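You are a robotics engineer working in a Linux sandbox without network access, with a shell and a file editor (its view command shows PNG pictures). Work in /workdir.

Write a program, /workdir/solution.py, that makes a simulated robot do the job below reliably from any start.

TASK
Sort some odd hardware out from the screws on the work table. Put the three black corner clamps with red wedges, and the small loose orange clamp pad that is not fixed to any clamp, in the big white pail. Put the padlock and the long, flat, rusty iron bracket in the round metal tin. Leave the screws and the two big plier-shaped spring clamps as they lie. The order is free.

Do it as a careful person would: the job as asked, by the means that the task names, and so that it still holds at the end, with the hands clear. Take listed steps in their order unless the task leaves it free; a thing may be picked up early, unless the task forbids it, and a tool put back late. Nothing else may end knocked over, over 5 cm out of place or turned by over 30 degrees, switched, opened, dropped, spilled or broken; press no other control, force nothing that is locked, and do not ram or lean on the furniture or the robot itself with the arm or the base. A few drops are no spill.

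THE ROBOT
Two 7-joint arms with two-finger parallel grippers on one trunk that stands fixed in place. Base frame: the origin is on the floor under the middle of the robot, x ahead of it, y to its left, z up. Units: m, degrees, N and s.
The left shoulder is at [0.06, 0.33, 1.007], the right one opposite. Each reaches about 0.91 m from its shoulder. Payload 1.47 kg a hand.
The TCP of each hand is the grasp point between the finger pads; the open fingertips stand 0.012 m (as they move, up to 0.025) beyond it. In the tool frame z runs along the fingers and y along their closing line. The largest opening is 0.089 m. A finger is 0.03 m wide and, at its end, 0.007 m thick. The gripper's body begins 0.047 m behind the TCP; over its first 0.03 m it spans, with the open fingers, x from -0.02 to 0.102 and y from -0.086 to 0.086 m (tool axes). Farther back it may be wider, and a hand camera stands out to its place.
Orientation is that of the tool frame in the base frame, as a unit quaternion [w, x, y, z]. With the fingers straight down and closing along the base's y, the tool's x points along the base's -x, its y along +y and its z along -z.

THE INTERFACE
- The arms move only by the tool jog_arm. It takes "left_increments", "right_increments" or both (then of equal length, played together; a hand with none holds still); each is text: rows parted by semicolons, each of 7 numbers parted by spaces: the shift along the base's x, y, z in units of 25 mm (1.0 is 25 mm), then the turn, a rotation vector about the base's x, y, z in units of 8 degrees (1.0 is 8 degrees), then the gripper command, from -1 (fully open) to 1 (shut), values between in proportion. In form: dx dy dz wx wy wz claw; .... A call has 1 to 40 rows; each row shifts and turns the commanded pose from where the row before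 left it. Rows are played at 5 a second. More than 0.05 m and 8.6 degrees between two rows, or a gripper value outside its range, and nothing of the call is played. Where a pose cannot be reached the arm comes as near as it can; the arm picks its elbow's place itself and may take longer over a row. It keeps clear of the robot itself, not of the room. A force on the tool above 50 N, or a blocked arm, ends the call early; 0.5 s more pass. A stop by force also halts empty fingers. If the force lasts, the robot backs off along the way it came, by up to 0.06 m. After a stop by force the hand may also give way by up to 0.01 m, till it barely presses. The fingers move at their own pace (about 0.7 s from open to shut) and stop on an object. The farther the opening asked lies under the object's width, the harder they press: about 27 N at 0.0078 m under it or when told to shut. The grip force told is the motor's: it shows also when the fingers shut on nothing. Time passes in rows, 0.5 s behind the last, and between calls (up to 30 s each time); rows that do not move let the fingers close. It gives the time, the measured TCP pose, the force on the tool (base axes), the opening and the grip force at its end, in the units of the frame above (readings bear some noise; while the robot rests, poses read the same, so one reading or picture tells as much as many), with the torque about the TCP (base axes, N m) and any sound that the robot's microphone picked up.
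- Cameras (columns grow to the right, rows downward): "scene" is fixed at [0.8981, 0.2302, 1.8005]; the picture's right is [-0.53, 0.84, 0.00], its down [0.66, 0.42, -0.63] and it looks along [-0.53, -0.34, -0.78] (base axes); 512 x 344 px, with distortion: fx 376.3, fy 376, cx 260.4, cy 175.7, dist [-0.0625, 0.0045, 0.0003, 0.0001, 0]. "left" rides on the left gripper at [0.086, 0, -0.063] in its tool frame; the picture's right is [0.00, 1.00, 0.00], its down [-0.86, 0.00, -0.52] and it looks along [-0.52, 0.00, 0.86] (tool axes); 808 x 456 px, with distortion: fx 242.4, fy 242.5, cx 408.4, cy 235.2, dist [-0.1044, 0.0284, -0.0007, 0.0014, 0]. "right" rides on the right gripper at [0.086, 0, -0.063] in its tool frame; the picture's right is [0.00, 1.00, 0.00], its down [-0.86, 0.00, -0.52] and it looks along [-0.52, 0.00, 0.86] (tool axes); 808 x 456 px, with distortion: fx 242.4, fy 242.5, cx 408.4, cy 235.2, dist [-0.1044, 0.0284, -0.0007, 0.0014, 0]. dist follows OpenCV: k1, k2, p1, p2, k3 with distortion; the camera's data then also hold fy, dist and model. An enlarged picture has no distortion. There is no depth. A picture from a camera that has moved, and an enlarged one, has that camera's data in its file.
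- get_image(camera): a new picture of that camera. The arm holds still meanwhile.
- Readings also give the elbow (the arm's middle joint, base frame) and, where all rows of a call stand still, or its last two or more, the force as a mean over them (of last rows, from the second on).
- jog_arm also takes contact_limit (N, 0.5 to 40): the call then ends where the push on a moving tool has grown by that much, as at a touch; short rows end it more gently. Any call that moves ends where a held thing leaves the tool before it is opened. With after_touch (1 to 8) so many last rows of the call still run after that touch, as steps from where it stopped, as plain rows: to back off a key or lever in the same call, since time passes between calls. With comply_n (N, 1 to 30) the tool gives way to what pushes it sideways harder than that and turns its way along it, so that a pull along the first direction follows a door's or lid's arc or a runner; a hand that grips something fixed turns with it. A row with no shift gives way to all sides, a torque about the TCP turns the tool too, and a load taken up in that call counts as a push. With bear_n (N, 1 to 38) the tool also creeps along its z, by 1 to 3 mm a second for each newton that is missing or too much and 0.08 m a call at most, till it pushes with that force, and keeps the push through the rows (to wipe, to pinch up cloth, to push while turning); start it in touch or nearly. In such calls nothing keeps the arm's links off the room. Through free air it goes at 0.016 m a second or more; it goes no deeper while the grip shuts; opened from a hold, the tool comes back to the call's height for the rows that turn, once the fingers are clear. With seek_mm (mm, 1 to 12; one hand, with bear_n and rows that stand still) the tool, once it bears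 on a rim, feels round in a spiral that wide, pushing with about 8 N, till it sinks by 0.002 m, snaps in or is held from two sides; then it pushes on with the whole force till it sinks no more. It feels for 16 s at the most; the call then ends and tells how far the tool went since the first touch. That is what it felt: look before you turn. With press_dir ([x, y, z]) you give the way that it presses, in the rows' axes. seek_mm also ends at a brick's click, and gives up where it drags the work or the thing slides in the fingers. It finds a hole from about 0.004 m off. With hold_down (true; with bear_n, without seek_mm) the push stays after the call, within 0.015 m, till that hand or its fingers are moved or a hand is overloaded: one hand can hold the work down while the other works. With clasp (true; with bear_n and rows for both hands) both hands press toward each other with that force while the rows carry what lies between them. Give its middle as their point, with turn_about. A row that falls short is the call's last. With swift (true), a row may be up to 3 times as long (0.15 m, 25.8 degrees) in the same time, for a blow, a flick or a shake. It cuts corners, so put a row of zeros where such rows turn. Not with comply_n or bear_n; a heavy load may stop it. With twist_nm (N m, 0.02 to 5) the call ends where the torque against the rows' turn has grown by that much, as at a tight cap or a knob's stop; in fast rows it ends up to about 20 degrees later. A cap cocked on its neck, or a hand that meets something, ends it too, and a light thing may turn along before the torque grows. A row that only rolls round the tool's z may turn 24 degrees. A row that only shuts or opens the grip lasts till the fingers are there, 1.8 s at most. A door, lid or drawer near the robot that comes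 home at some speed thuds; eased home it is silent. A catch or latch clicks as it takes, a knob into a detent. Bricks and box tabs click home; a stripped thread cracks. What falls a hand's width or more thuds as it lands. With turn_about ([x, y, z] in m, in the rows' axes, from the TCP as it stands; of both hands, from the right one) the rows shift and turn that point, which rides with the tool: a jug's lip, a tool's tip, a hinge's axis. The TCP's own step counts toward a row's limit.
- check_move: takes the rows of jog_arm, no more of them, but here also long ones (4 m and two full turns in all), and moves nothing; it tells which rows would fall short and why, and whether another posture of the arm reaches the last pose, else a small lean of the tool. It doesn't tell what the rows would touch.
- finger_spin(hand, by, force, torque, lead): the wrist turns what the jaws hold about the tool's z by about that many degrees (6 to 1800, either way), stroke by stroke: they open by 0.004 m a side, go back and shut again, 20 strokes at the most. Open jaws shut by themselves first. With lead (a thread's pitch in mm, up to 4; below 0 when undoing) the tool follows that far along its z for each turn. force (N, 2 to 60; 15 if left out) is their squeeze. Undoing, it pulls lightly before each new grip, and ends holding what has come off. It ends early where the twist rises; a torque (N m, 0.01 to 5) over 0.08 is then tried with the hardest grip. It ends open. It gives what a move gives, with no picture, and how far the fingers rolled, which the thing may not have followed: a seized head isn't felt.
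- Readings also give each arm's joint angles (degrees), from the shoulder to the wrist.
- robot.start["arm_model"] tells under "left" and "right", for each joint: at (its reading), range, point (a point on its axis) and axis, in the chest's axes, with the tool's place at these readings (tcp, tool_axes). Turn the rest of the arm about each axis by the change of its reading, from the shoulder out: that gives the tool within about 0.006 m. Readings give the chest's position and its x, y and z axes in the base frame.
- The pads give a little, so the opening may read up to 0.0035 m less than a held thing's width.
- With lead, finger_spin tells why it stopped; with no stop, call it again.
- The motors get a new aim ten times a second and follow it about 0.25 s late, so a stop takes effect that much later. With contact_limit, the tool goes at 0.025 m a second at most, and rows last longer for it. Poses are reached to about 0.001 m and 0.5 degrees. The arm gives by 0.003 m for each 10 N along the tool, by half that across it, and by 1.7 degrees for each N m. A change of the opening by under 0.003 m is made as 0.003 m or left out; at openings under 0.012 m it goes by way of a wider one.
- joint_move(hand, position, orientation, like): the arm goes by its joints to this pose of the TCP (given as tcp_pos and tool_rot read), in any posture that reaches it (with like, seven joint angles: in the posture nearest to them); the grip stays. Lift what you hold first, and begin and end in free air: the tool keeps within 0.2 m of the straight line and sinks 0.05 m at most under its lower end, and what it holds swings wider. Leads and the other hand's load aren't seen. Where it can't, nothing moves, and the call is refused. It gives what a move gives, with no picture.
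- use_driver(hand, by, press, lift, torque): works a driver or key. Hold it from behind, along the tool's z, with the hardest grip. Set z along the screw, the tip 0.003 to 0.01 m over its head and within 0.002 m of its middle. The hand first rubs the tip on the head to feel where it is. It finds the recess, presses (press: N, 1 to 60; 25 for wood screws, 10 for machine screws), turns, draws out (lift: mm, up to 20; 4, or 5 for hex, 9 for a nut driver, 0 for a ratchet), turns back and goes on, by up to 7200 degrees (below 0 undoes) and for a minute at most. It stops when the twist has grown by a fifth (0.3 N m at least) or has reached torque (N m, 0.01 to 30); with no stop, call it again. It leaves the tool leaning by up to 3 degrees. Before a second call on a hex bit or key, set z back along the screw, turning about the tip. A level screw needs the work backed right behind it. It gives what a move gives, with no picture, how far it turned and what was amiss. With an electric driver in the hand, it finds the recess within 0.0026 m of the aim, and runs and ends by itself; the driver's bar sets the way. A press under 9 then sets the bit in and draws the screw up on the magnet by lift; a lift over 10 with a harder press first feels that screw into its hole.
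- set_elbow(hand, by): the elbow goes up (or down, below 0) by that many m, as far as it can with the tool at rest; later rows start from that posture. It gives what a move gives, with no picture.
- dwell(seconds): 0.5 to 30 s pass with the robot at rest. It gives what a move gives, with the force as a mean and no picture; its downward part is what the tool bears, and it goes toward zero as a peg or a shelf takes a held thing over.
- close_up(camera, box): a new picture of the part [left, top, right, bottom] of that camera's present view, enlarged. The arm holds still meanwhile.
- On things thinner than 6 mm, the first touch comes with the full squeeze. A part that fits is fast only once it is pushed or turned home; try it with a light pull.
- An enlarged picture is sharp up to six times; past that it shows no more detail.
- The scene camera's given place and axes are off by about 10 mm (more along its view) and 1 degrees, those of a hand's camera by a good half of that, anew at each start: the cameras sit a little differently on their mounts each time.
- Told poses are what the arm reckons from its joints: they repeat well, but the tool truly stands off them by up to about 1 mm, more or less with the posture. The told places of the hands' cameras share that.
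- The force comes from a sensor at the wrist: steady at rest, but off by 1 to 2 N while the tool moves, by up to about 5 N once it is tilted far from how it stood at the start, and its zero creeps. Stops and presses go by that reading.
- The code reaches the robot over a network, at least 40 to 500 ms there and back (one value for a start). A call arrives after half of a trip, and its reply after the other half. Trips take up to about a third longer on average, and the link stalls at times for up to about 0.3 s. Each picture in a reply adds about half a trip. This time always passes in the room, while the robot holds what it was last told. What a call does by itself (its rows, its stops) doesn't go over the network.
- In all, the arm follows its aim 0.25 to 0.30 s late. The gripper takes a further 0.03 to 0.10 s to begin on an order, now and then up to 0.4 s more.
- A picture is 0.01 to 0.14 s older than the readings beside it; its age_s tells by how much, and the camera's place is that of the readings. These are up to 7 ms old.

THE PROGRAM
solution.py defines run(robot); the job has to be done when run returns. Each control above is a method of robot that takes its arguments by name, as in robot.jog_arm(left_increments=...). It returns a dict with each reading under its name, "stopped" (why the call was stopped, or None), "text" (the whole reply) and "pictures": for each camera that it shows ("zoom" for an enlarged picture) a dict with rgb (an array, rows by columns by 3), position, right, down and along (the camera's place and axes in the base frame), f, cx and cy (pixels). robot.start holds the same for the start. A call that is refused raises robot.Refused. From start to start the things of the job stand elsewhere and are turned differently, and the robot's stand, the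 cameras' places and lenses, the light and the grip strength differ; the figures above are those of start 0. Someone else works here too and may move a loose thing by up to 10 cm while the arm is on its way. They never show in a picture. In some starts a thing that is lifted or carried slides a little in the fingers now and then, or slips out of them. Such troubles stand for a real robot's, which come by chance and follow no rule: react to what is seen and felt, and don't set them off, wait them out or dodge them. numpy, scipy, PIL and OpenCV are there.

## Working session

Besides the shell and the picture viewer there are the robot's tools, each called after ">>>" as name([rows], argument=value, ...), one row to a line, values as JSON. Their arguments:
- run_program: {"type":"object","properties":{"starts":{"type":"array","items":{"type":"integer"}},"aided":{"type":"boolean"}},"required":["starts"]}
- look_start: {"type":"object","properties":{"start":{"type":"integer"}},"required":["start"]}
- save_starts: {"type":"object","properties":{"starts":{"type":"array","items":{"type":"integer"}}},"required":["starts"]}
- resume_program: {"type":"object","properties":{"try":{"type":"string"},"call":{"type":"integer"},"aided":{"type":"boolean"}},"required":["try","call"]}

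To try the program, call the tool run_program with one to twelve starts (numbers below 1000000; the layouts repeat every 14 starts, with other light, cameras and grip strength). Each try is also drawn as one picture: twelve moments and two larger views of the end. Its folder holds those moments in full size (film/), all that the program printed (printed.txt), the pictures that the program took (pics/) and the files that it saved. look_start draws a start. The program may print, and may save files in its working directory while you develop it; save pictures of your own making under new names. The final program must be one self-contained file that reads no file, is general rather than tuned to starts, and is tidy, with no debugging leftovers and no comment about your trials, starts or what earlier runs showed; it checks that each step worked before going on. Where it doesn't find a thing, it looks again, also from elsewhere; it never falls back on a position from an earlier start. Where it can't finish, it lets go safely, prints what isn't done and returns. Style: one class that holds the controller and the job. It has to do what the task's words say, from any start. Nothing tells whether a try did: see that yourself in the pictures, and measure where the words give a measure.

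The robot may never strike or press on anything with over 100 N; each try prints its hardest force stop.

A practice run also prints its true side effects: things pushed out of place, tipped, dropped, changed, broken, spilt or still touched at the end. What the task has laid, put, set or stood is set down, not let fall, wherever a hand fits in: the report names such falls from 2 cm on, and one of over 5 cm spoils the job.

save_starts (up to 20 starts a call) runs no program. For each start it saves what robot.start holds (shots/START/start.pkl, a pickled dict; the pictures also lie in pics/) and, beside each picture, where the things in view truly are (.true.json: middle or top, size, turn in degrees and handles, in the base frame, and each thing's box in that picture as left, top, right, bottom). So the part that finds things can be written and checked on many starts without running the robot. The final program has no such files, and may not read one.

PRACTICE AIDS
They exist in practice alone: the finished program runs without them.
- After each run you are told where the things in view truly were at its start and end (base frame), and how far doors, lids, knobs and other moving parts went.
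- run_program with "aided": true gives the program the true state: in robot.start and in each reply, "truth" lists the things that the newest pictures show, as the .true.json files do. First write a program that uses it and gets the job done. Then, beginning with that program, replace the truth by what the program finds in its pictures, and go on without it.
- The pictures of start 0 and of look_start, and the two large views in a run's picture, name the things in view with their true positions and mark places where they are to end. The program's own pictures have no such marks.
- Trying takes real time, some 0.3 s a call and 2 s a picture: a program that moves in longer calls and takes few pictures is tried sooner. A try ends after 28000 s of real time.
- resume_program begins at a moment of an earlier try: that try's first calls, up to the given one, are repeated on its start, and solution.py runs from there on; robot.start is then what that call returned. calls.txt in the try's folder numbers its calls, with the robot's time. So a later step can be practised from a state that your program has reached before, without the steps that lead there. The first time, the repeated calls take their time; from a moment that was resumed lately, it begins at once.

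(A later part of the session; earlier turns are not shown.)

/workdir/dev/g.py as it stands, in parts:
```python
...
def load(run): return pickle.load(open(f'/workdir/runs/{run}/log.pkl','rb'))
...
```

```bash
cd /workdir; sed -n 380,720p dev/sol.py
```

```text
    """The height at which most of the paired rays meet."""
    misses, points = triangulate(views, pairs)
    heights = points[np.abs(misses) < 0.7 * MM, 2]
    return max(heights, key=lambda height: np.exp(-((heights - height) / (1.5 * MM)) ** 2).sum())


def raised_points(views, table):
    """Points above the table, by stereo along the edges in the last view."""
    *others, main = views
    levels, costs = table + np.arange(-4, 64, 1.5) * MM, []
    for level in levels:
        back = np.linalg.inv(homography(main, level * UP, 1.0))
        seen = [warp(view.detail, homography(view, level * UP, 1.0) @ back, main.rgb.shape) for view in others]
        misses = sum(np.minimum(np.abs(main.detail - image) @ np.ones(3, 'f4'), 0.36) for image in seen)
        costs.append(cv2.GaussianBlur(misses, (0, 0), 2.5)[::2, ::2].copy())
    costs = np.array(costs)
    best = costs.argmin(0)
    rival = np.where(np.abs(np.arange(len(levels))[:, None, None] - best) > 3, costs, np.inf).min(0)
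    on_edge = main.sharp > np.maximum(0.35, 0.8 * ndimage.maximum_filter(main.sharp, 7))
    rows, columns = np.nonzero((costs.min(0) < 0.8 * rival) & on_edge[::2, ::2] & (levels[best] > table + 4 * MM))
    rays = np.stack([2 * columns, 2 * rows, np.ones(len(rows))], -1) @ (main.axes @ np.linalg.inv(main.lens)).T
    points = main.place + rays * ((levels[best[rows, columns]] - main.place[2]) / rays[:, 2])[:, None]
    return points[cKDTree(points).query_ball_point(points, 3 * MM, return_length=True) >= 5]


def stands_out(fit, raised):
    """Whether stereo shows something about as high as the part where it is thought to lie."""
    surface = surface_of(fit)
    high = surface[surface[:, 2] > (fit.place[2] + surface[:, 2].max()) / 2]
    return (cKDTree(high).query(raised)[0] < 4 * MM).sum() >= 8


def thinned(points, cell=2 * MM):
    return points[np.unique(np.floor(points / cell), axis=0, return_index=True)[1]]


# ---------------------------------------------------------------- the hand and the arm
# A pose is x, y, z of the TCP, the yaw, and the lean of the fingers toward x and y.

SHOULDER = np.array([0.06, -0.33, 1.007])
FINGERS_DOWN = Rotation.from_quat([0, 1, 0, 0])
CAMERA_ON_HAND = np.array([0.086, 0.0, -0.063])
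FULL_OPENING = 0.089
WRIST_LIMIT = 155
REACH = 0.82  # from the shoulder, over the table


def turn_of(pose):
    return Rotation.from_rotvec([pose[5], -pose[4], 0], degrees=True) * about_z(pose[3]) * FINGERS_DOWN


def pose_of(place, turn, near_yaw):
    fingers = turn.apply(UP)
    lean = np.degrees(np.arccos(min(1.0, -fingers[2]))) * heading(bearing(fingers))[:2]
    level = Rotation.from_rotvec([lean[1], -lean[0], 0], degrees=True).inv() * turn
    return np.r_[place, near_yaw + wrapped(bearing(-level.apply(heading(0))) - near_yaw), lean]


def moved(pose, shift):
    return pose + np.append(shift, np.zeros(3))


def drawn_back(pose, by):
    return moved(pose, -by * turn_of(pose).apply(UP))


def azimuth(place):
    return bearing(place[:2] - SHOULDER[:2])


def wrist_angle(pose):
    """About what the last joint reads in this pose."""
    return azimuth(pose) - pose[3] - 180


def within_reach(pose):
    """The pose, leaning outward as much more as the arm's length asks."""
    for extra in range(50):
        leaning = np.r_[pose[:4], pose[4:] + extra * heading(azimuth(pose))[:2]]
        fingers = turn_of(leaning).apply(UP)
        wrist = pose[:3] - 0.247 * fingers - SHOULDER
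        if np.hypot(wrist @ fingers, np.linalg.norm(np.cross(wrist, fingers)) - 0.076) < 0.635:
            break
    return leaning


def steps_between(start, goal, step):
    count = max(np.linalg.norm((goal - start)[:3]) / step, (abs(goal[3] - start[3]) + apart(goal[4:], start[4:])) / 8)
    return list(np.linspace(start, goal, int(count) + 2)[1:])


def fingertip(opening):
    """How far the fingertips stand beyond the TCP; they swing on links."""
    return np.sqrt(0.055 ** 2 - (opening / 2 - 0.009) ** 2) - 0.030


def hand_boxes(opening, closing_to=None):
    """The hand in its own frame as columns: x from and to, y from and to, and the z of the lower end."""
    inner, outer = (opening if closing_to is None else closing_to) / 2, opening / 2
    tip, back = fingertip(2 * inner), fingertip(opening)
    finger = [(-0.015, 0.015, inner, outer + 0.007, tip), (-0.009, 0.009, outer, outer + 0.013, back - 0.009),
              (-0.009, 0.009, outer, outer + 0.018, back - 0.034), (-0.015, 0.015, outer, outer + 0.030, back - 0.043),
              (-0.019, 0.019, outer, outer + 0.041, back - 0.050), (-0.019, 0.019, 0, outer + 0.052, back - 0.059)]
    body = [(-0.037, 0.037, -0.051, 0.051, -0.047), (-0.055, 0.0, -0.02, 0.02, -0.080),
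            (0.0, 0.11, -0.025, 0.025, -0.060), (-0.065, 0.065, -0.065, 0.065, -0.140)]
    return np.array(finger + [(x0, x1, -y1, -y0, z) for x0, x1, y0, y1, z in finger] + body)


def gaps(points, pose, boxes):
    """How far each point is from the columns in this pose; negative within."""
    x, y, z = ((points - pose[:3]) @ turn_of(pose).as_matrix()).T[..., None]
    x0, x1, y0, y1, end = boxes.T
    return np.maximum(np.maximum(np.maximum(x0 - x, x - x1), np.maximum(y0 - y, y - y1)), z - end).min(1)


# ---------------------------------------------------------------- the job

class Sorter:
    # The part of the table in front of the arm, at the height that is assumed until it has been measured.
    WORK_MIDDLE, WORK_REACH = np.array([0.60, -0.09, 0.80]), (0.28, 0.38)
    # Survey viewpoints: the camera's place, the wrist's angle and the outward lean.
    SURVEY = [((0.42, -0.14, 1.27), -140, 0), ((0.52, 0.10, 1.30), -60, 0), ((0.46, 0.00, 1.29), 0, 35),
              ((0.68, -0.12, 1.20), 0, 0), ((0.54, -0.26, 1.22), 10, 35), ((0.58, -0.34, 1.25), 80, 0),
              ((0.42, -0.26, 1.22), 140, 0)]
    ABOVE_ALL = 0.29  # height over the table at which the hand passes everything
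    HOVER = 0.06
    # What may vary in a grasp: the lean about and along the closing line, the shift along the part, the angle to
    # its faces, and the room on each side of it with a cost for its being tight.
    LEANS = sorted(product(range(-32, 33, 8), range(-16, 17, 8)), key=lambda lean: np.hypot(lean[0], 2 * lean[1]))
    SLIDES = np.array([0, -4, 4, -8, 8, -11, 11, -14, 14]) * MM
    SKEWS = [0, -20, 20, -36, 36]
    ROOMS = [(7 * MM, 0), (5 * MM, 1), (3.5 * MM, 4)]
    SPARE_TRIES = 8

    def __init__(self, robot):
        self.robot = robot
        self.state = robot.start
        self.opening = FULL_OPENING
        self.mount = np.zeros(6)
        self.table = self.WORK_MIDDLE[2]
        self.shapes = {part.name: [draw_shape(part, up) for up in part.rests]
                       for part in (CLAMP, PAD, FIXED_PADS, PADLOCK, BRACKET, PAIL, TIN, BOTTLE)}
        self.overview = []  # the views of the last survey
        self.stands = {}  # where the pail, the tin and the bottle stand
        self.leads = {}  # for each kind of part, the places worth a close look
        self.inland = None  # a place well within the table's edges
        self.shown = {}  # how much of each part's colour its container showed last
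        self.failed = []  # grasps that came to nothing
        self.grasp = None  # the grasp at hand, from the fingers' descent until they let go

    # ------------------------------------------------------------ moving

    def pose(self):
        place, (w, x, y, z) = np.array(self.state['right_tcp_pos']), self.state['right_tool_rot']
        return pose_of(place, Rotation.from_quat([x, y, z, w]),
                       azimuth(place) - 180 - self.state['right_joint angles'][6])

    def play(self, path, **guard):
        """Send the steps between these poses to the arm, with the fingers at their present opening."""
        rows, claw = [], np.clip(1 - 2 * self.opening / FULL_OPENING, -1, 1)
        for a, b in zip(path, path[1:]):
            turn = (turn_of(b) * turn_of(a).inv()).as_rotvec(degrees=True)
            rows.append(' '.join('%.5f' % value for value in (*(b - a)[:3] / 0.025, *turn / 8, claw)))
        for first in range(0, len(rows), 40):
            self.state = self.robot.jog_arm(right_increments=';'.join(rows[first:first + 40]), **guard)
            if self.state['stopped']:
                break

    def move(self, *goals, step=0.045, rest=0, **guard):
        """Go through the poses.  Unless it is guarded by touch, a move that does not arrive raises RuntimeError."""
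        path = [self.pose()]
        for goal in goals:
            path += steps_between(path[-1], goal, step)
        self.play(path + [path[-1]] * rest, **guard)
        miss = np.abs(self.pose() - path[-1])
        if not guard and (self.state['stopped'] or miss[:3].max() > 0.006 or miss[3:].max() > 4):
            raise RuntimeError(self.state['stopped'] or 'the arm fell short')

    def set_fingers(self, opening):
        self.opening = opening
        self.play([self.pose()] * 2)

    def holds(self):
        return self.opening == 0 and self.state['right_width'] > 0.001

    def walls(self):
        return np.vstack([wall_of(stand) for stand in self.stands.values()] or [np.zeros((1, 3))])

    def is_clear(self, pose):
        """Whether the hand and its load keep their distance from the tall things in this pose."""
        boxes = hand_boxes(self.state['right_width'])
        if self.grasp:
            low, high = self.grasp.load.min(0), self.grasp.load.max(0)
            boxes = np.vstack([boxes, [low[0], high[0], low[1], high[1], high[2]]])
        return gaps(self.walls(), within_reach(pose), boxes).min() > 0.018

    def travel(self, *goals, **how):
        """Go through the poses, higher wherever the hand or its load would come near a tall thing."""
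        path = [self.pose()]
        for goal in goals:
            path += steps_between(path[-1], goal, 0.03)
        path = np.array(path)
        for pose in path[1:]:
            while not self.is_clear(pose):
                pose[2] += 0.01
        if path[-1, 2] > path[0, 2]:
            path[:, 2] = np.maximum.accumulate(path[:, 2])
        path[:, 2] = ndimage.maximum_filter(path[:, 2], 3, mode='nearest')
        self.move(*map(within_reach, path), **how)

    def rise(self):
        pose = self.pose()
        if pose[2] < self.table + self.ABOVE_ALL - 0.01:
            self.move(within_reach(np.r_[pose[:2], self.table + self.ABOVE_ALL, pose[3:]]))

    def tidy_elbow(self):
        """Keep the elbow over the arm: swung aside, it leads the shoulder to the end of its range."""
        aside = (self.state['right_elbow'] - SHOULDER) @ heading(azimuth(drawn_back(self.pose(), 0.247)) + 90)
        if abs(aside) > 0.06:
            self.state = self.robot.set_elbow(hand='right', by=0.2)

    def untwist(self):
        """If the shoulder or the wrist has turned over, go back to the usual posture, high above the table."""
        joints = self.state['right_joint angles']
        if abs(joints[0] - azimuth(self.pose())) > 100 or abs(joints[4]) > 100 or joints[5] < -20:
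            home = np.array([0.45, -0.2, self.table + 0.42, -162, 0, 0])
            self.move(within_reach(np.r_[self.pose()[:2], home[2], self.pose()[3:]]), home, contact_limit=10)
            x, y, z, w = turn_of(home).as_quat().tolist()
            self.state = self.robot.joint_move(hand='right', position=home[:3].tolist(), orientation=[w, x, y, z],
                                               like=[18, -8, 0, 80, 0, 108, 0])

    def park_left_arm(self):
        shift = np.array([0.25, 0.48, 1.30]) - self.state['left_tcp_pos']
        count = max(14, int(np.linalg.norm(shift) / 0.04) + 1)
        row = '%.4f %.4f %.4f 0 0 %.4f -1' % (*shift / count / 0.025, 90 / count / 8)
        self.state = self.robot.jog_arm(left_increments=';'.join([row] * count))

    # ------------------------------------------------------------ looking

    def picture(self, target=None, size=None):
        """An enlarged picture of so much around the target, or else of all that the fingers leave free."""
        box = [170, 0, 646, 268]
        if target is not None:
            camera, pose = self.robot.start['pictures']['right'], self.pose()
            x, y, z = turn_of(pose).inv().apply(target - pose[:3]) - CAMERA_ON_HAND
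            depth = 0.86 * z - 0.52 * x
            ray = np.array([y, -0.86 * x - 0.52 * z]) / depth
            middle = (camera['cx'], camera['cy']) + camera['f'] * ray * (1 + camera['dist'][0] * ray @ ray)
            half = camera['f'] * size / 2 / depth
            limit = camera['rgb'].shape[1::-1]
            box = [int(edge) for edge in (*np.clip(middle - half, 0, limit), *np.clip(middle + half, 0, limit))]
        return make_view(self.robot.close_up(camera='right', box=box)['pictures']['zoom'], self.mount)

    def look_from(self, place, yaw, lean, target=None, size=None):
        """Bring the camera to a place high above the table and take a picture there."""
        self.rise()
        pose = np.r_[place, yaw, lean[:2]]
        for _ in range(2):
            pose = within_reach(np.r_[place - turn_of(pose).apply(CAMERA_ON_HAND), yaw, lean[:2]])
        self.travel(pose, rest=2) if self.stands else self.move(pose, rest=2)
        view = self.picture(target, size)
        self.tidy_elbow()
        return view

    def look_down(self, target, size, aside=(0, 0, 0), height=0.38):
        return self.look_from(np.r_[target[:2], self.table + height] + aside, azimuth(target) - 180,
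                              15 * heading(azimuth(target)), target, size)

    def inspect(self, centre):
        """Three close views of a place on the table, the last from straight above, brought into agreement."""
        views = [self.look_down(centre + 0.01 * UP, 0.2, reach * heading(azimuth(centre) + side))
                 for reach, side in ((0.1, 120), (0.1, -120), (0.0, 0))]
        pairs = matched_rays(views, centre + 0.01 * UP, 0.12, 0.6 * MM)
        if pairs:
            adjust(views, pairs, lambda turns: self.mount + np.c_[np.zeros((3, 3)), turns.reshape(3, 3)],
                   np.full(9, 0.0005))
        return views

    def survey(self, shift=(0, 0, 0)):
        """Look over the whole work area; measure the camera's mount, the table, and where the tall things stand."""
        views = [self.look_from(np.add(place, shift), azimuth(np.add(place, shift)) - 180 - wrist,
                                lean * heading(azimuth(place))) for place, wrist, lean in self.SURVEY]
        middle = np.r_[self.WORK_MIDDLE[:2], self.table]
        if not self.overview:
            pairs = matched_rays(views, middle, self.WORK_REACH, MM)
            if not pairs:
                raise RuntimeError('the table is not to be seen')
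            self.mount = adjust(views, pairs, lambda mount: [mount] * len(views), np.repeat([0.005, 0.008], 3))
            self.table = middle[2] = table_level(views, pairs)
        self.overview, self.leads = views, {}
        for part in (PAIL, TIN, BOTTLE):
            fit = match(views, self.shapes[part.name][0], middle, self.WORK_REACH, 2 * MM, [0])[0]
            if fit.score >= part.sure:
                self.stands[part.name] = fit
        if self.inland is None and PAIL.name in self.stands:
            self.inland = np.mean(self.leads_for(CLAMP, PAIL)[:3] or [self.WORK_MIDDLE], 0)

    def search(self, views, part, container, centre, reach, step, least):
        """Where the views show such a part outside its container, in any way that it can rest."""
        turns = np.arange(0, 360, 6 if part is BRACKET else 10)
        fits = [fit for shape in self.shapes[part.name] for yaws in np.split(turns, 2)
                for fit in match(views, shape, centre, reach, step, yaws, 4)
                if fit.score >= least and apart(fit.place, SHOULDER) < REACH
                and apart(fit.place, self.stands[container.name].place) > container.wall]
        if part is PAD:
            jaws = match(views, self.shapes[FIXED_PADS.name][0], centre, np.add(reach, 0.015), step, turns, 2)
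            fits = [fit for fit in fits if not any(
                jaw.score > FIXED_PADS.sure and apart(fit.place, in_base(jaw, np.zeros(3))) < 0.016 for jaw in jaws)]
        return fits

    def leads_for(self, part, container):
        if part.name not in self.leads:
            fits = self.search(self.overview, part, container, np.r_[self.WORK_MIDDLE[:2], self.table],
                               self.WORK_REACH, 2 * MM, 0.65 * part.sure)
            fits = distinct(fits)[:4]
            self.leads[part.name] = [fit.place for fit in fits if fit.score > 0.75 * fits[0].score]
        return self.leads[part.name]

    def failures_on(self, fit, *ends):
        """The failed grasps, of these kinds, on a part that lay just as this one does."""
        return [grasp for grasp in self.failed if grasp.end in ends and apart(grasp.fit.place, fit.place) < 0.005
                and (grasp.fit.shape.tip.inv() * about_z(fit.yaw - grasp.fit.yaw) * fit.shape.tip).magnitude() < 0.3]

    def parts_in(self, views, raised, part, container, centre):
        """The parts of this kind that close views show, flat on the table or else leaning on something."""
        rough = self.search(views, part, container, centre, 0.075, 1.5 * MM, 0.6 * part.sure)
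        fits = [refine(views, fit) for fit in distinct(rough, 0.1)[:10]]
        for fit in distinct(fits, 0.1):
            if fit.score < part.sure + 0.18:
                fits.append(refine(views, settle(views, settle(views, fit, self.table, 1), self.table, 0.4)))
                fits[-1].score -= 0.02
        fits = [fit for fit in fits if fit.score >= (1 if stands_out(fit, raised) else 1.3) * part.sure]
        for fit in fits:
            fit.score -= 0.04 * len(self.failures_on(fit, 'missed'))
        return distinct(fits)[:None if part is CLAMP else 1]

    def locate(self, part, container):
        """Follow the leads until close views show such parts.

        Gives their fits, the raised points around them and the middle of the views; or None.
        """
```

```bash
cd /workdir; sed -n 720,1100p dev/sol.py
```

```text
        """
        leads = self.leads_for(part, container)
        for _ in range(6):
            if not leads:
                break
            group = [lead for lead in leads if apart(lead, leads[0]) < 0.11 and part is CLAMP] or leads[:1]
            centre = np.r_[np.mean(group, 0)[:2], self.table]
            views = self.inspect(centre)
            raised = raised_points(views, self.table)
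            fits = self.parts_in(views, raised, part, container, centre)
            leads[:] = [fit.place for fit in fits] + [lead for lead in leads if apart(lead, centre) > 0.07]
            if any(apart(fit.place, centre) < (0.06 if len(fits) > 1 else 0.03) for fit in fits):
                return fits, raised, centre
        return None

    def check_stand(self, container):
        """See from above it where the container stands now; if it is not there, look from higher up."""
        stand = self.stands[container.name]
        rim = stand.place + container.height * UP
        fit = match([self.picture(rim, 4 * container.wall)], stand.shape, stand.place, 0.03, MM, [0])[0]
        if fit.score < 0.8 * container.sure:
            views = [self.look_down(rim, 0.4, side * heading(azimuth(rim) + 90), container.height + 0.28)
                     for side in (0.05, -0.05)]
            fit = match(views, stand.shape, stand.place, 0.13, 1.5 * MM, [0])[0]
            if fit.score < container.sure:
                raise RuntimeError('the %s is not where it stood' % container.name)
        self.stands[container.name] = fit

    def arrived_in(self, part, container):
        """Whether a look into the container shows more of the part's colour than before."""
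        place = self.stands[container.name].place + 0.015 * UP
        view = self.look_down(place, 2.5 * container.wall)
        reach = int(0.85 * container.wall / MM)
        shown = warp(view.features[part.colour], homography(view, place - np.array([reach, reach, 0]) * MM, MM),
                     (2 * reach + 1, 2 * reach + 1))
        area = shown[np.hypot(*np.indices(shown.shape) - reach) < reach].sum()
        before, self.shown[part.name] = self.shown.get(part.name, 0), area
        return area > before + part.shows

    # ------------------------------------------------------------ picking up

    def way_down(self, pose):
        hover = drawn_back(pose, self.HOVER)
        return [within_reach(np.r_[hover[:2], z, hover[3:]])
                for z in np.linspace(self.table + self.ABOVE_ALL, hover[2], 5)]

    def has_way(self, pose, opening):
        """Whether the hand comes down to this pose clear of the tall things."""
        walls, boxes = self.walls(), hand_boxes(opening)
        walls = walls[apart(walls.T, pose) < 0.2]
        room = np.where(walls[:, 2] > self.table + 0.06, 0.012, 0.004)
        return all((gaps(walls, stop, boxes) > room).all() for stop in [pose] + self.way_down(pose))

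    def stances(self, point, line, yaw, width):
        """Poses with a clear way down and both fingertips as low as this point, those true to the line first."""
        along, across = heading(yaw)[:2], heading(yaw + 90)[:2]
        slope = np.degrees(np.arctan(line[2] / (line[:2] @ across)))
        for pitch, roll in self.LEANS:
            pose = within_reach(np.r_[point + 0.07 * UP, yaw, pitch * along + (slope + roll) * across])
            askew = pose[4:] @ across - slope
            pose[:3] = point - fingertip(width) * turn_of(pose).apply(UP) - abs(np.radians(askew)) * width / 2 * UP
            if any(self.has_way(moved(pose, slide * heading(yaw)), width + 0.010) for slide in (0, 0.008, -0.008)):
                yield pose, (pitch ** 2 + 4 * askew ** 2 + (slope + roll) ** 2 / 10) / 50

    def grasps_at(self, fit, stance, span, clutter, grounded):
        """Variants of a stance, each with a cost for what lies in the fingers' way and for a poorer hold.

        A grounded grip is one for which the fingertips have to feel their way down to the table.
        """
        own, axes = surface_of(fit), turn_of(stance).as_matrix()
        failures = self.failures_on(fit, 'blocked', 'missed')
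        spare = stance[2] + axes[2] @ (0, 0, fingertip(span)) - np.abs(axes[2]) @ (0.010, span / 2 + 0.007, 0)
        spare -= self.table + (-2 * MM if grounded else 2.5 * MM)
        depths = [depth for depth in (0, 4 * MM, 8 * MM) if depth < spare and not grounded] or [spare]
        slides = self.SLIDES if fit.shape.part is PAD else self.SLIDES[:-2]
        for slide, depth, (room, risk) in product(slides, depths, self.ROOMS):
            pose, opening = moved(stance, slide * heading(stance[3]) - depth * UP), min(span + 2 * room, FULL_OPENING)
            if gaps(own, pose, hand_boxes(opening)).min() < 1.5 * MM:
                continue
            near = np.clip(1 - gaps(clutter, pose, hand_boxes(opening, span)) / (4 * MM), 0, 1.5)
            cost = (near ** 2).sum() + risk + (slide / (7 * MM)) ** 2 + abs(wrist_angle(pose)) / 300
            cost += (depths[-1] - depth) / (8 * MM) + (min(depth, 0) / (2 * MM)) ** 2 + 20 * grounded
            cost += sum(2 + 10 * (apart(pose, other.pose) < 0.006) for other in failures
                        if abs(wrapped(2 * (pose[3] - other.pose[3]))) < 30)
            yield SimpleNamespace(fit=fit, pose=pose, span=span, opening=opening, cost=cost,
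                                  slack=5 * MM if grounded else max(depth, 3 * MM))

    def grasps_on(self, fit, clutter):
        """All ways to grip one part.  The small pad may be taken askew: it turns square as the fingers close."""
        part = fit.shape.part
        clutter = clutter[cKDTree(surface_of(fit)[:, :2]).query(clutter[:, :2])[0] > 5.5 * MM]
        clutter = clutter[apart(clutter.T, fit.place) < 0.12]
        for (point, line, width, drawback), skew in product(part.grips, self.SKEWS if part is PAD else [0]):
            point = in_base(fit, np.array(point) * MM)
            line = (about_z(fit.yaw + skew) * fit.shape.tip).apply(line)
            if abs(line[2]) > 0.55:
                continue
            width = span = width * MM
            if skew:
                reaches = (in_base(fit, corners_of(part)) - point) @ line
                point, span = point + line * (reaches.max() + reaches.min()) / 2, np.ptp(reaches)
            misses = sum(other.end == 'missed' and other.width == width for other in self.failed)
            for yaw in bearing(line) + np.arange(-630, 360, 180):
                if abs(wrist_angle(np.r_[point, yaw])) < WRIST_LIMIT:
                    for stance, awkward in islice(self.stances(point, line, yaw, span), 3):
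                        for grasp in self.grasps_at(fit, stance, span, clutter, point[2] < self.table + 1.5 * MM):
                            grasp.cost += drawback + awkward + abs(skew) / 2 + 3 * misses
                            grasp.width = width
                            yield grasp

    def plan(self, fits, raised, centre):
        """The cheapest grasp on any of the parts that lie well within the views."""
        grasps = []
        for fit in fits:
            if apart(fit.place, centre) < 0.07:
                others = [surface_of(other) for other in fits if other is not fit]
                grasps += self.grasps_on(fit, thinned(np.vstack([raised] + others)))
        for grasp in sorted(grasps, key=lambda grasp: grasp.cost):
            if self.has_way(grasp.pose, grasp.opening):
                return grasp
        raise RuntimeError('there is no room for the hand')

    def give_up(self, grasp, end, why):
        grasp.end = end
        self.failed.append(grasp)
        raise RuntimeError(why)

    def check_aim(self, grasp):
        """From just above it, see that the part still lies there, and centre the fingers on it."""
        fit, across = grasp.fit, heading(grasp.pose[3] + 90)
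        again = refine([self.picture(fit.place + 0.01 * UP, 2.4 * fit.shape.radius)], fit, 0.008)
        off = (again.place - fit.place) @ across
        if again.score > 0.5 * fit.score and abs(off) < 0.004 and apart(again.place, fit.place) < 0.007:
            fit.place, grasp.pose = fit.place + off * across, moved(grasp.pose, off * across)
        elif not self.failures_on(fit, 'unseen'):
            # If a second inspection finds it in the same place, it is merely hard to make out from here.
            self.give_up(grasp, 'unseen', 'it is no longer where it was seen')

    def pick(self, grasp):
        way = self.way_down(grasp.pose)
        self.opening = grasp.opening
        self.move(way[0])
        self.tidy_elbow()
        self.move(*way[1:], rest=1)
        self.check_aim(grasp)
        self.move(drawn_back(grasp.pose, self.HOVER), step=0.01)
        self.move(grasp.pose, step=0.005, contact_limit=4)
        if self.state['stopped']:
            if self.pose()[2] > grasp.pose[2] + grasp.slack:
                self.give_up(grasp, 'blocked', 'the fingers met something on the way down')
            self.move(drawn_back(self.pose(), 0.001))
        grasp.pose = self.pose()
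        corners = in_base(grasp.fit, corners_of(grasp.fit.shape.part))
        grasp.load = turn_of(grasp.pose).inv().apply(corners - grasp.pose[:3])
        self.set_fingers(0)
        if not self.holds() or not 0.8 * grasp.width - 0.0015 < self.state['right_width'] < grasp.span + 0.005:
            self.set_fingers(grasp.opening)
            self.give_up(grasp, 'missed', 'the fingers did not close on it as planned')
        self.grasp = grasp
        self.move(within_reach(drawn_back(grasp.pose, 0.075)), step=0.02)
        if not self.holds():
            self.give_up(grasp, 'missed', 'it slipped from the fingers')

    # ------------------------------------------------------------ putting down

    def ways_in(self, container):
        """Ways to hold the load over the container.

        Each is the hand's attitude, a point of the load, where that point goes from the container's axis, and a cost.
        """
        grasp, centre = self.grasp, self.stands[container.name].place
        turn, keep = turn_of(grasp.pose), azimuth(centre) - azimuth(grasp.pose)
        middle = (grasp.load.min(0) + grasp.load.max(0)) / 2

        def dipping(way, angle, spin):
            """The attitude that dips the load toward this way."""
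            slant = Rotation.from_rotvec(angle * heading(way + spin + 90), degrees=True) * about_z(spin) * turn
            return pose_of(np.zeros(3), slant, grasp.pose[3] + spin)

        for spin in keep + np.arange(-180, 180, 30):
            cost = abs(spin - keep) * 5e-5
            if grasp.fit.shape.part is BRACKET:
                # Longer than the tin is wide, it goes in aslant with its free end first.
                plate, end = in_base(grasp.fit, np.array([[-55.5, -2, 1], [55.5, -2, 1]]) * MM)
                way = bearing(end - plate)
                pose = dipping(way, 40 + np.degrees(np.arcsin((end - plate)[2] / 0.111)), spin)
                aim, offset = turn.inv().apply(end - grasp.pose[:3]), 0.026 * heading(way + spin)
                yield pose, aim, offset, cost + 0.0004 * (pose[4:] @ heading(azimuth(centre))[:2])
                continue
            if container is PAIL:
                # With the camera trailing, the hand gets nearest to the wall before it has to rise.
                cost += 0.015 * heading(grasp.pose[3] + spin) @ heading(bearing(self.inland - centre))
            else:
                # A load that is held by one end may get deeper with the other end dipped.
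                yield dipping(bearing(turn.apply(middle)), 25, spin), middle, np.zeros(3), cost + 0.015
            # The hand goes deepest in the container's middle, as long as the load keeps clear of the wall.
            for share in (1, 0.6, 0.3):
                if share == 1 or apart(grasp.load.T, share * middle).max() < container.wall - 0.007:
                    upright = np.r_[np.zeros(3), grasp.pose[3] + spin, 0, 0]
                    yield upright, share * middle, np.zeros(3), cost - 0.002 * share

    def plan_release(self, container):
        """The poses above the container and as deep in it as the hand goes."""
        stand, load, walls, options = self.stands[container.name], self.grasp.load, self.walls(), []
        boxes = hand_boxes(min(self.state['right_width'] + container.spread, FULL_OPENING))

        def holding(pose, aim, offset, lowest):
            for _ in range(3):
                turn = turn_of(pose)
                place = stand.place + offset - turn.apply(aim)
                pose = within_reach(np.r_[place[:2], self.table + lowest - turn.apply(load)[:, 2].min(), pose[3:]])
            return pose

        for pose, aim, offset, cost in self.ways_in(container):
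            above = holding(pose, aim, offset, container.height + container.over)
            if abs(wrist_angle(above)) > WRIST_LIMIT or gaps(walls, above, boxes).min() < 0.02:
                continue
            deepest = above
            floor = above[2] - container.over - container.height + 0.004
            while deepest[2] > floor and gaps(walls, deepest, boxes).min() > container.room:
                deepest = moved(deepest, -0.002 * UP)
            options.append((cost + deepest[2] - above[2], above, moved(deepest, 0.002 * UP)))
        if not options:
            raise RuntimeError('there is no room for the hand at the %s' % container.name)
        return min(options, key=lambda option: option[0])[1:]

    def carry(self, container, above):
        """Carry the load to `above`, low and over the table's inner part, so that a slip does little harm."""
        start, target = self.pose(), self.stands[container.name].place
        if container is TIN:
            self.travel(np.r_[above[:2], max(start[2], above[2]), above[3:]])
            return
        foot = np.r_[above[:2], start[2], above[3:]]
        while not all(self.is_clear(pose) for pose in np.linspace(foot, np.r_[foot[:2], above[2:]], 6)):
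            foot = moved(foot, 0.005 * heading(bearing(self.inland - target)))
        stops = [foot]
        if TIN.name in self.stands:
            tin = self.stands[TIN.name].place
            if min(apart(tin, pose) for pose in np.linspace(start, foot, 20)[3:]) < TIN.wall + 0.03:
                beside = tin + (TIN.wall + 0.05) * heading(bearing(self.inland - tin))
                stops.insert(0, np.r_[beside[:2], start[2], (start[3:] + foot[3:]) / 2])
        self.travel(*stops)
        self.move(np.r_[foot[:2], above[2:]], above)

    def put_in(self, container):
        above, _ = self.plan_release(container)
        self.carry(container, above)
        self.move(above, rest=1)
        if not self.holds():
            raise RuntimeError('it slipped from the fingers')
        self.check_stand(container)
        above, deepest = self.plan_release(container)
        if apart(above, self.pose()) > 0.01 or abs(above[3] - self.pose()[3]) > 10:
            self.travel(np.r_[above[:2], self.pose()[2], above[3:]])
        self.move(above, step=0.02)
        self.move(deepest, step=0.004, contact_limit=2.5)
        pose = self.pose()
        lowest = pose[2] + turn_of(pose).apply(self.grasp.load)[:, 2].min()
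        if not self.holds():
            raise RuntimeError('it slipped from the fingers')
        if lowest > self.table + container.height - 0.022 or apart(pose, deepest) > 0.006:
            self.move(above)
            raise RuntimeError('it did not go into the %s' % container.name)
        if self.state['stopped']:
            self.move(moved(pose, 0.0015 * UP))
        self.grasp = None
        self.set_fingers(self.state['right_width'] + container.spread)
        back = drawn_back(self.pose(), 0.03)
        self.move(back, moved(back, 0.04 * UP), step=0.015)

    def let_go(self):
        """After a failed step: set down what is held where it came from, open the fingers and rise."""
        try:
            if self.grasp and self.holds():
                above = within_reach(drawn_back(self.grasp.pose, 0.075))
                self.travel(np.r_[above[:2], max(above[2], self.pose()[2]), above[3:]])
                self.move(above)
                self.move(self.grasp.pose, step=0.005, contact_limit=3)
        except (RuntimeError, self.robot.Refused) as trouble:
            print('could not take it back:', trouble)
        if self.opening == 0:
            self.set_fingers(self.state['right_width'] + 0.01)
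        self.grasp = None
        if self.pose()[2] < self.table + 0.08:
            self.move(drawn_back(self.pose(), self.HOVER), contact_limit=20)
        pose = self.pose()
        self.move(within_reach(np.r_[pose[:2], max(pose[2], self.table + self.ABOVE_ALL), pose[3:]]), contact_limit=20)
        self.untwist()

    # ------------------------------------------------------------ the job itself

    def fetch(self, part, container, found):
        """Try to bring one of these parts in.  Tells whether it left the hand over the container."""
        leads = self.leads[part.name]
        try:
            grasp = self.plan(*found)
            self.pick(grasp)
            leads[:] = [lead for lead in leads if apart(lead, grasp.fit.place) > 0.02]
            self.put_in(container)
            return True
        except (RuntimeError, self.robot.Refused) as trouble:
            print('%s: %s' % (part.name, trouble))
            carried, lost, place = self.grasp, self.grasp and not self.holds(), self.pose()
            if carried:
                leads.insert(0, place[:3] if lost else carried.fit.place)
            else:
                leads.append(leads.pop(0))
            self.let_go()
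            return lost and apart(place, self.stands[container.name].place) < container.wall + 0.05

    def put_away(self, part, container, count):
        """Bring so many such parts into their container.  Gives how many are still missing there."""
        arrived = hidden = surveys = 0
        for _ in range(count + self.SPARE_TRIES):
            try:
                self.untwist()
                found = container.name in self.stands and self.locate(part, container)
                if found:
                    surveys = 0
                    if self.fetch(part, container, found):
                        seen = self.arrived_in(part, container)
                        arrived, hidden = arrived + seen, hidden + (not seen)
                elif surveys < 2:
                    self.survey(np.array([0.04, 0.04, 0.02]) * surveys)
                    surveys += 1
                else:
                    # What was let go over the container and is nowhere on the table lies hidden in it.
                    return max(0, count - arrived - hidden)
            except (RuntimeError, self.robot.Refused) as trouble:
                print('looking for the %s: %s' % (part.name, trouble))
                self.let_go()
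            if arrived == count:
                break
        return count - arrived

    def run(self):
        missing = {part.name: count for part, _, count in JOB}
        try:
            self.park_left_arm()
            # What resists at first gets a second turn when its neighbours are out of the way.
            for part, container, _ in 2 * JOB[:-1] + 2 * JOB[-1:]:
                if missing[part.name]:
                    missing[part.name] = self.put_away(part, container, missing[part.name])
        except (RuntimeError, self.robot.Refused) as trouble:
            print('cannot go on:', trouble)
        for part, container, _ in JOB:
            if missing[part.name]:
                print('not done: %d x %s missing in the %s' % (missing[part.name], part.name, container.name))
        if not any(missing.values()):
            print('all sorted')


def run(robot):
    Sorter(robot).run()
```

View /workdir/runs/019_start103/pics/044_zoom.png

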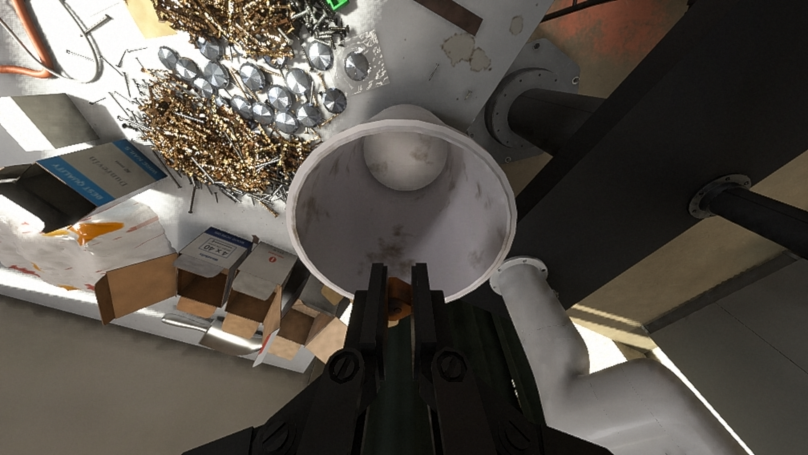

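View /workdir/runs/019_start103/pics/054_zoom.png

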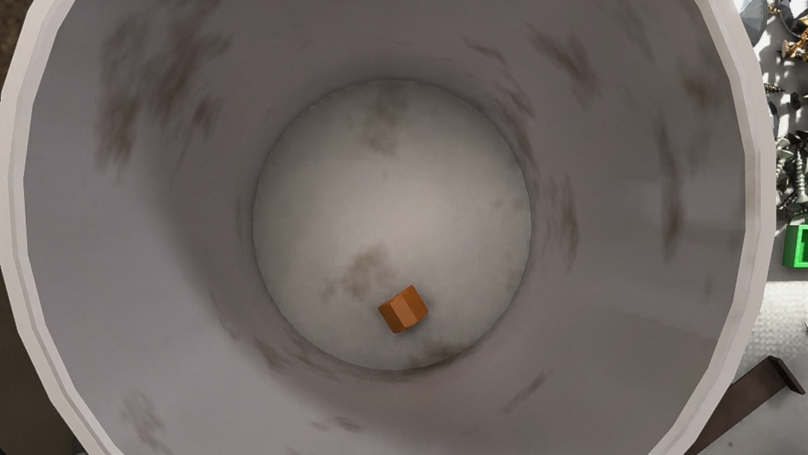

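```bash
cd /workdir; cat runs/019_start101/printed.txt; sed -n 1,60p runs/019_start101/calls.txt | cut -c1-200
```

```text
looking for the loose clamp pad: the arm fell short
all sorted
1 3.7 s jog_arm
2 5.7 s jog_arm
3 5.8 s close_up
4 7.0 s set_elbow
5 9.6 s jog_arm
6 10.4 s jog_arm
7 20.3 s jog_arm
8 22.9 s joint_move
9 27.8 s jog_arm
10 27.8 s close_up
11 31.2 s jog_arm
12 31.3 s close_up
13 34.6 s jog_arm
14 34.7 s close_up
15 37.2 s jog_arm
16 37.3 s close_up
17 39.8 s jog_arm
18 39.9 s close_up
19 44.0 s jog_arm
20 44.1 s close_up
21 46.6 s jog_arm
22 46.7 s close_up
23 66.6 s jog_arm
24 66.6 s close_up
25 69.2 s jog_arm
26 69.2 s close_up
27 70.4 s set_elbow
28 72.4 s jog_arm
29 72.5 s close_up
30 77.2 s jog_arm
31 79.6 s jog_arm
32 79.7 s close_up
33 80.6 s jog_arm
34 83.9 s jog_arm
35 85.1 s jog_arm
36 86.5 s jog_arm
37 88.6 s jog_arm
38 90.8 s jog_arm
39 91.9 s jog_arm
40 92.1 s close_up
41 93.2 s jog_arm
42 99.0 s jog_arm
43 100.0 s jog_arm
44 101.7 s jog_arm
45 102.8 s jog_arm
46 107.3 s jog_arm
47 107.3 s close_up
48 112.1 s jog_arm
49 112.1 s close_up
50 115.7 s jog_arm
51 115.7 s close_up
52 119.3 s jog_arm
53 119.3 s close_up
54 122.3 s jog_arm
55 122.3 s close_up
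56 125.1 s jog_arm
57 125.2 s close_up
58 129.5 s jog_arm
59 129.6 s close_up
60 132.1 s jog_arm
```

>>> save_starts(starts=[101])

```text
shots/101: start.pkl, pics/000_scene.true.json, pics/000_right.true.json, pics/000_left.true.json
```

```bash
cd /workdir; ls shots; cat dev/tail.py; ls runs/019_start101/film; for r in 100 102; do echo $r; awk '{print $1,$2,$4}' runs/019_start$r/calls.txt | awk 'NR>1{d=$2-p; if(d>6)print $0, d}{p=$2}'; wc -l runs/019_start$r/calls.txt; done
```

```text
0
1
10
101
11
12
13
14
15
16
17
18
19
2
3
4
5
6
7
8
9


# ======== dev only
import pickle, time, traceback, sys
DROPS = 0
def run(robot):
    RNG = np.random.default_rng()
    s = Sorter(robot); log = []; T = {}
    F = open('detail.txt', 'w')
    def say(*a):
        print('%.0f' % s.state['t'], *a, file=F, flush=True)
        if (a[0] in ('JUMP', 'MOVE') or 'touch' in a[0]) and not DROPS or a[0] == '==' and a[2]: print('%.0f' % s.state['t'], *a)
    cu = robot.close_up
    class P:
        start = robot.start; Refused = robot.Refused
        def __getattr__(self, n): return getattr(robot, n)
        def jog_arm(self, **k):
            rows = k.get('right_increments', '').split(';')
            if DROPS and s.grasp and s.opening == 0 and T.get('drop') is not None and s.holds():
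              n = T['drop']; T['drop'] -= len(rows)
              if T['drop'] < 0:
                T['drop'] = None
                claw = ' %.3f' % max(-1, 1 - 2 * (s.state['right_width'] + 0.02) / FULL_OPENING)
                r = robot.jog_arm(**dict(k, right_increments=';'.join(rows[:n] + [x.rsplit(' ', 1)[0] + claw for x in (rows + ['0 0 0 0 0 0 0'])[n:n + 2]])))
                r = robot.jog_arm(right_increments='0 0 0 0 0 0 1'); r['stopped'] = 'own drop'
                say('DROP', T['part'], np.round(r['right_tcp_pos'], 3)); return r
            return robot.jog_arm(**k)
        def close_up(self, **k):
            r = cu(**k); f = sys._getframe(2); names = []
            while f and len(names) < 8: names.append(f.f_code.co_name); f = f.f_back
            tag = next((n for n in names if n in ('survey', 'inspect', 'pick', 'check_stand', 'arrived_in')), '?')
            p = dict(r['pictures']['zoom']); p['rgb'] = cv2.imencode('.png', p['rgb'])[1]
            log.append(dict(tag=tag, pic=p, truth=r.get('truth'), mount=s.mount.copy(), table=s.table, state=dict(s.state, pictures=None, text=None, arm_model=None, truth=None), part=T.get('part')))
            T['truth'] = r.get('truth')
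            for x in T['truth'] or []:
                if x['name'] in TRUE.values() and x['name'] != 'corner clamp' and not s.grasp:
                    old = T.get(x['name']); T[x['name']] = x['centre'], s.state['t']
                    if old and apart(old[0], x['centre']) > 0.02 and tag != 'arrived_in': say('JUMP', x['name'], old, x['centre'], tag)
            return r
    s.robot = P()
    TRUE = {'corner clamp': 'corner clamp', 'loose clamp pad': 'orange clamp pad', 'padlock': 'padlock', 'iron bracket': 'rusty iron bracket', 'white pail': 'white pail', 'metal tin': 'sorting tin', 'glass bottle': 'glass bottle'}
    def err(f):
        l = [t for t in T.get('truth') or [] if t['name'] == TRUE[f.shape.part.name]]
        k = ([x is f.shape for x in s.shapes[f.shape.part.name]] + [True]).index(True); k = 'r%d' % k if k < len(f.shape.part.rests) else 'F%d' % np.degrees(f.shape.tip.magnitude()); txt = '%.2f %s (%.3f,%.3f,%d)' % (f.score, k, *f.place[:2], f.yaw)
        if l:
            t = min(l, key=lambda t: apart(t['centre'], f.place)); txt += ' e(%.1f,%.1f,%d,t%d)' % (*(f.place - t['centre'])[:2] * 1000, wrapped(f.yaw - t.get('yaw', 0)), t.get('tilt', 0))
        return txt
    def wrap(name, after=None, before=None):
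        f = getattr(s, name)
        def g(*a, **k):
            if before: before(*a)
            r = f(*a, **k)
            if after: after(r, *a)
            return r
        setattr(s, name, g)
    J = lambda: np.round(s.state['right_joint angles']).astype(int).tolist()
    wrap('survey', lambda r, *a: say('survey table %.4f' % s.table, np.round(s.mount * 1000, 1), [err(f) for f in s.stands.values()]))
    wrap('put_away', lambda r, p, c, n: say('==', p.name, r), lambda p, c, n: T.update(part=p.name, drop=RNG.integers(2, 24) if p.name != T.get('part') and ('had', p.name) not in T else None) or T.update({('had', p.name): 1}))
    wrap('locate', lambda r, *a: say('located', r and [err(f) for f in r[0]]))
    wrap('plan', lambda g, *a: say('plan cost %.1f w %.0f open %.0f' % (g.cost, g.width * 1000, g.opening * 1000), np.round(g.pose, 3).tolist(), 'tip %.0f' % (1000 * (g.pose[2] - s.table - fingertip(g.width)))))
    wrap('set_fingers', lambda r, o: say('fingers', round(o, 3), s.state['right_width'], 'z %.4f' % s.pose()[2], s.state['right_ft_force'], J()))
    wrap('check_stand', lambda r, c: say('stand', err(s.stands[c.name])))
    wrap('arrived_in', lambda r, p, c: say('arrived', r, round(s.shown[p.name]), [(t['centre'], t.get('tilt')) for t in T.get('truth') or [] if t['name'] == TRUE[p.name]]))
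    mv = s.move
    def move(*a, **k):
        try: return mv(*a, **k)
        except RuntimeError: say('MOVE', np.round(a[-1], 3).tolist(), np.round(s.pose(), 3).tolist(), J(), s.state['right_width'], [x.name for x in traceback.extract_stack()[-4:-1]]); raise
        finally:
            if s.state.get('heard'): say('heard', s.state['heard'])
            if s.state['stopped'] and 'contact_limit' in k: say('touch at +%.1f' % (1000 * (s.pose()[2] - a[-1][2])), s.state['right_ft_force'], s.state['stopped'][-30:])
    s.move = move
    global refine
    rf = refine
    def refine(views, fit, *a):
        r = rf(views, fit, *a)
        if len(views) == 1: say('hover', err(r), 'shift', np.round((r.place - fit.place)[:2] * 1000, 1))
        return r
    wrap('put_in', lambda r, c: T.update(drop=RNG.integers(2, 24)))
    wrap('carry', lambda r, c, a: say('carried', np.round(a, 3).tolist(), J()))
    import builtins
    if DROPS: globals()['print'] = lambda *a, **k: builtins.print(*a, **(k or (dict(file=F, flush=True) if not str(a[0]).startswith(('not done', 'all', 'Trace')) else {})))
    try: s.run()
    except Exception: print(traceback.format_exc()[-900:])
    pickle.dump(log, open('log.pkl', 'wb'))
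00_0s.png
01_28s.png
02_47s.png
03_85s.png
04_107s.png
05_129s.png
06_162s.png
07_215s.png
08_255s.png
09_322s.png
10_382s.png
11_426s.png
100
18 51.8 jog_arm 22.6
60 147.7 jog_arm 12.9
75 192.2 jog_arm 21.9
93 229.4 jog_arm 6.5
129 302.7 jog_arm 7.4
147 344.4 jog_arm 7.2
171 391.1 jog_arm 8
178 405.6 jog_arm 7.7
194 runs/019_start100/calls.txt
102
17 51.0 jog_arm 24
49 110.8 jog_arm 6.9
73 158.3 jog_arm 6.2
109 224.7 jog_arm 6.3
129 281.0 jog_arm 21.8
144 329.3 jog_arm 26.7
167 374.3 jog_arm 8
173 388.1 jog_arm 8.4
189 runs/019_start102/calls.txt
```

```bash
cd /workdir; python3 -c "
import pickle,numpy as np,glob
for s in [101,3,17,0,1,2,4,5,6,7,8,9,10,11,12,13]:
    d=pickle.load(open(f'shots/{s}/start.pkl','rb'))
    print(s,d['right_tcp_pos'],d['right_tool_rot'],d['right_joint angles'],d['right_elbow'])
"; for r in 100 102; do echo; echo $r; awk '{printf "%s:%s ", $1, substr($4,1,1)}' runs/019_start$r/calls.txt; done
```

```text
101 [0.3928, -0.2951, 1.2441] [0.0, 0.0, 1.0, -0.001] [90.2, -36.1, -44.6, 85.4, -28.3, 119.0, -142.9] [0.0971, -0.472, 1.266]
3 [0.2755, -0.1642, 1.3] [0.0, 0.001, 1.0, 0.0] [50.3, -20.8, -7.4, 78.5, -3.1, 122.1, -138.3] [0.03, -0.377, 1.2991]
17 [0.2571, -0.1917, 1.3218] [0.0, 0.0, 1.0, 0.0] [54.6, -22.4, -10.2, 74.2, -4.9, 127.8, -137.8] [0.03, -0.3879, 1.2979]
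0 [0.2425, -0.2083, 1.3112] [-0.002, 0.001, 1.0, 0.002] [56.3, -27.9, -10.5, 80.2, -5.7, 127.0, -136.4] [0.0171, -0.4109, 1.2899]
1 [0.27, -0.1717, 1.2989] [0.0, 0.0, 1.0, 0.0] [52.5, -22.6, -8.7, 80.0, -3.9, 122.3, -137.7] [0.027, -0.386, 1.2969]
2 [0.2333, -0.2192, 1.3206] [0.0, 0.001, 1.0, 0.0] [54.6, -28.1, -9.5, 78.1, -5.7, 129.5, -137.4] [0.013, -0.4099, 1.2901]
4 [0.2968, -0.2556, 1.2716] [0.0, 0.0, 1.0, -0.001] [75.1, -36.0, -25.6, 89.4, -17.6, 122.6, -135.8] [0.0471, -0.465, 1.2718]
5 [0.347, -0.1813, 1.2676] [0.0, 0.0, 1.0, 0.0] [73.8, -20.6, -30.3, 81.7, -11.3, 115.8, -140.0] [0.0679, -0.396, 1.2972]
6 [0.3128, -0.2349, 1.2834] [0.0, 0.0, 1.0, 0.0] [83.2, -31.9, -30.4, 83.2, -18.7, 123.6, -133.9] [0.0731, -0.449, 1.2801]
7 [0.3092, -0.2401, 1.2285] [-0.001, -0.001, 1.0, 0.0] [68.0, -36.9, -24.1, 100.1, -15.5, 113.6, -138.1] [0.0279, -0.466, 1.2699]
8 [0.2245, -0.2278, 1.3169] [-0.001, 0.0, 1.0, 0.0] [55.5, -30.6, -9.4, 80.3, -6.2, 129.8, -136.6] [0.008, -0.421, 1.2859]
9 [0.2467, -0.2056, 1.3254] [0.0, 0.002, 1.0, 0.0] [54.6, -24.4, -10.1, 74.5, -5.4, 129.3, -137.8] [0.0248, -0.3951, 1.295]
10 [0.2738, -0.2804, 1.2856] [0.0, 0.001, 1.0, 0.0] [73.8, -38.5, -23.2, 87.5, -18.0, 127.3, -135.7] [0.04, -0.4752, 1.2659]
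11 [0.3129, -0.2358, 1.2841] [0.0, 0.001, 1.0, 0.0] [83.2, -31.9, -30.4, 83.1, -18.8, 123.7, -133.9] [0.0731, -0.4492, 1.28]
12 [0.2582, -0.1898, 1.3002] [-0.001, 0.0, 1.0, -0.001] [54.2, -25.8, -9.6, 81.9, -5.0, 123.6, -137.2] [0.0199, -0.401, 1.2931]
13 [0.2991, -0.2524, 1.2472] [0.0, 0.0, 1.0, -0.001] [72.9, -38.5, -25.0, 96.2, -17.4, 118.4, -135.6] [0.039, -0.475, 1.2659]

100
1:j 2:j 3:c 4:j 5:c 6:j 7:c 8:s 9:j 10:c 11:j 12:c 13:s 14:j 15:c 16:j 17:c 18:j 19:j 20:j 21:c 22:j 23:c 24:s 25:j 26:c 27:j 28:j 29:c 30:j 31:j 32:j 33:j 34:j 35:j 36:j 37:c 38:j 39:j 40:j 41:j 42:j 43:j 44:c 45:j 46:c 47:j 48:c 49:j 50:c 51:s 52:j 53:c 54:j 55:c 56:j 57:c 58:j 59:c 60:j 61:j 62:c 63:j 64:c 65:j 66:c 67:j 68:c 69:j 70:c 71:j 72:c 73:j 74:c 75:j 76:c 77:j 78:c 79:j 80:c 81:j 82:j 83:c 84:j 85:j 86:j 87:j 88:j 89:j 90:j 91:c 92:j 93:j 94:j 95:j 96:j 97:j 98:c 99:j 100:c 101:j 102:c 103:j 104:c 105:j 106:j 107:c 108:j 109:j 110:j 111:j 112:j 113:j 114:j 115:c 116:j 117:j 118:j 119:j 120:j 121:j 122:c 123:j 124:c 125:j 126:c 127:j 128:c 129:j 130:j 131:c 132:j 133:j 134:j 135:j 136:j 137:j 138:j 139:c 140:j 141:j 142:j 143:j 144:j 145:j 146:c 147:j 148:c 149:j 150:c 151:j 152:c 153:j 154:j 155:c 156:j 157:j 158:j 159:j 160:j 161:j 162:c 163:j 164:j 165:j 166:j 167:j 168:j 169:c 170:s 171:j 172:c 173:j 174:c 175:s 176:j 177:c 178:j 179:j 180:c 181:j 182:j 183:j 184:j 185:j 186:j 187:c 188:j 189:j 190:j 191:j 192:j 193:j 194:c 
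102
1:j 2:j 3:c 4:j 5:c 6:j 7:c 8:j 9:c 10:j 11:c 12:s 13:j 14:c 15:j 16:c 17:j 18:c 19:s 20:j 21:c 22:s 23:j 24:c 25:j 26:j 27:c 28:j 29:j 30:j 31:j 32:j 33:j 34:j 35:c 36:j 37:j 38:j 39:j 40:j 41:j 42:c 43:j 44:c 45:j 46:c 47:j 48:c 49:j 50:j 51:c 52:j 53:j 54:j 55:j 56:j 57:j 58:j 59:c 60:j 61:j 62:j 63:j 64:j 65:j 66:c 67:j 68:c 69:j 70:c 71:j 72:c 73:j 74:j 75:c 76:j 77:j 78:j 79:j 80:j 81:j 82:j 83:c 84:j 85:j 86:j 87:j 88:j 89:j 90:c 91:j 92:c 93:j 94:c 95:j 96:c 97:j 98:j 99:c 100:j 101:j 102:j 103:j 104:j 105:j 106:j 107:c 108:j 109:j 110:j 111:j 112:j 113:j 114:c 115:j 116:c 117:j 118:c 119:j 120:c 121:j 122:c 123:j 124:c 125:j 126:c 127:j 128:c 129:j 130:j 131:c 132:j 133:c 134:j 135:c 136:j 137:c 138:j 139:c 140:j 141:c 142:j 143:c 144:j 145:c 146:j 147:c 148:j 149:c 150:j 151:j 152:c 153:j 154:j 155:j 156:j 157:j 158:j 159:c 160:j 161:j 162:j 163:j 164:j 165:j 166:c 167:j 168:c 169:j 170:c 171:j 172:c 173:j 174:j 175:c 176:j 177:j 178:j 179:j 180:j 181:j 182:c 183:j 184:j 185:j 186:j 187:j 188:j 189:c 
```

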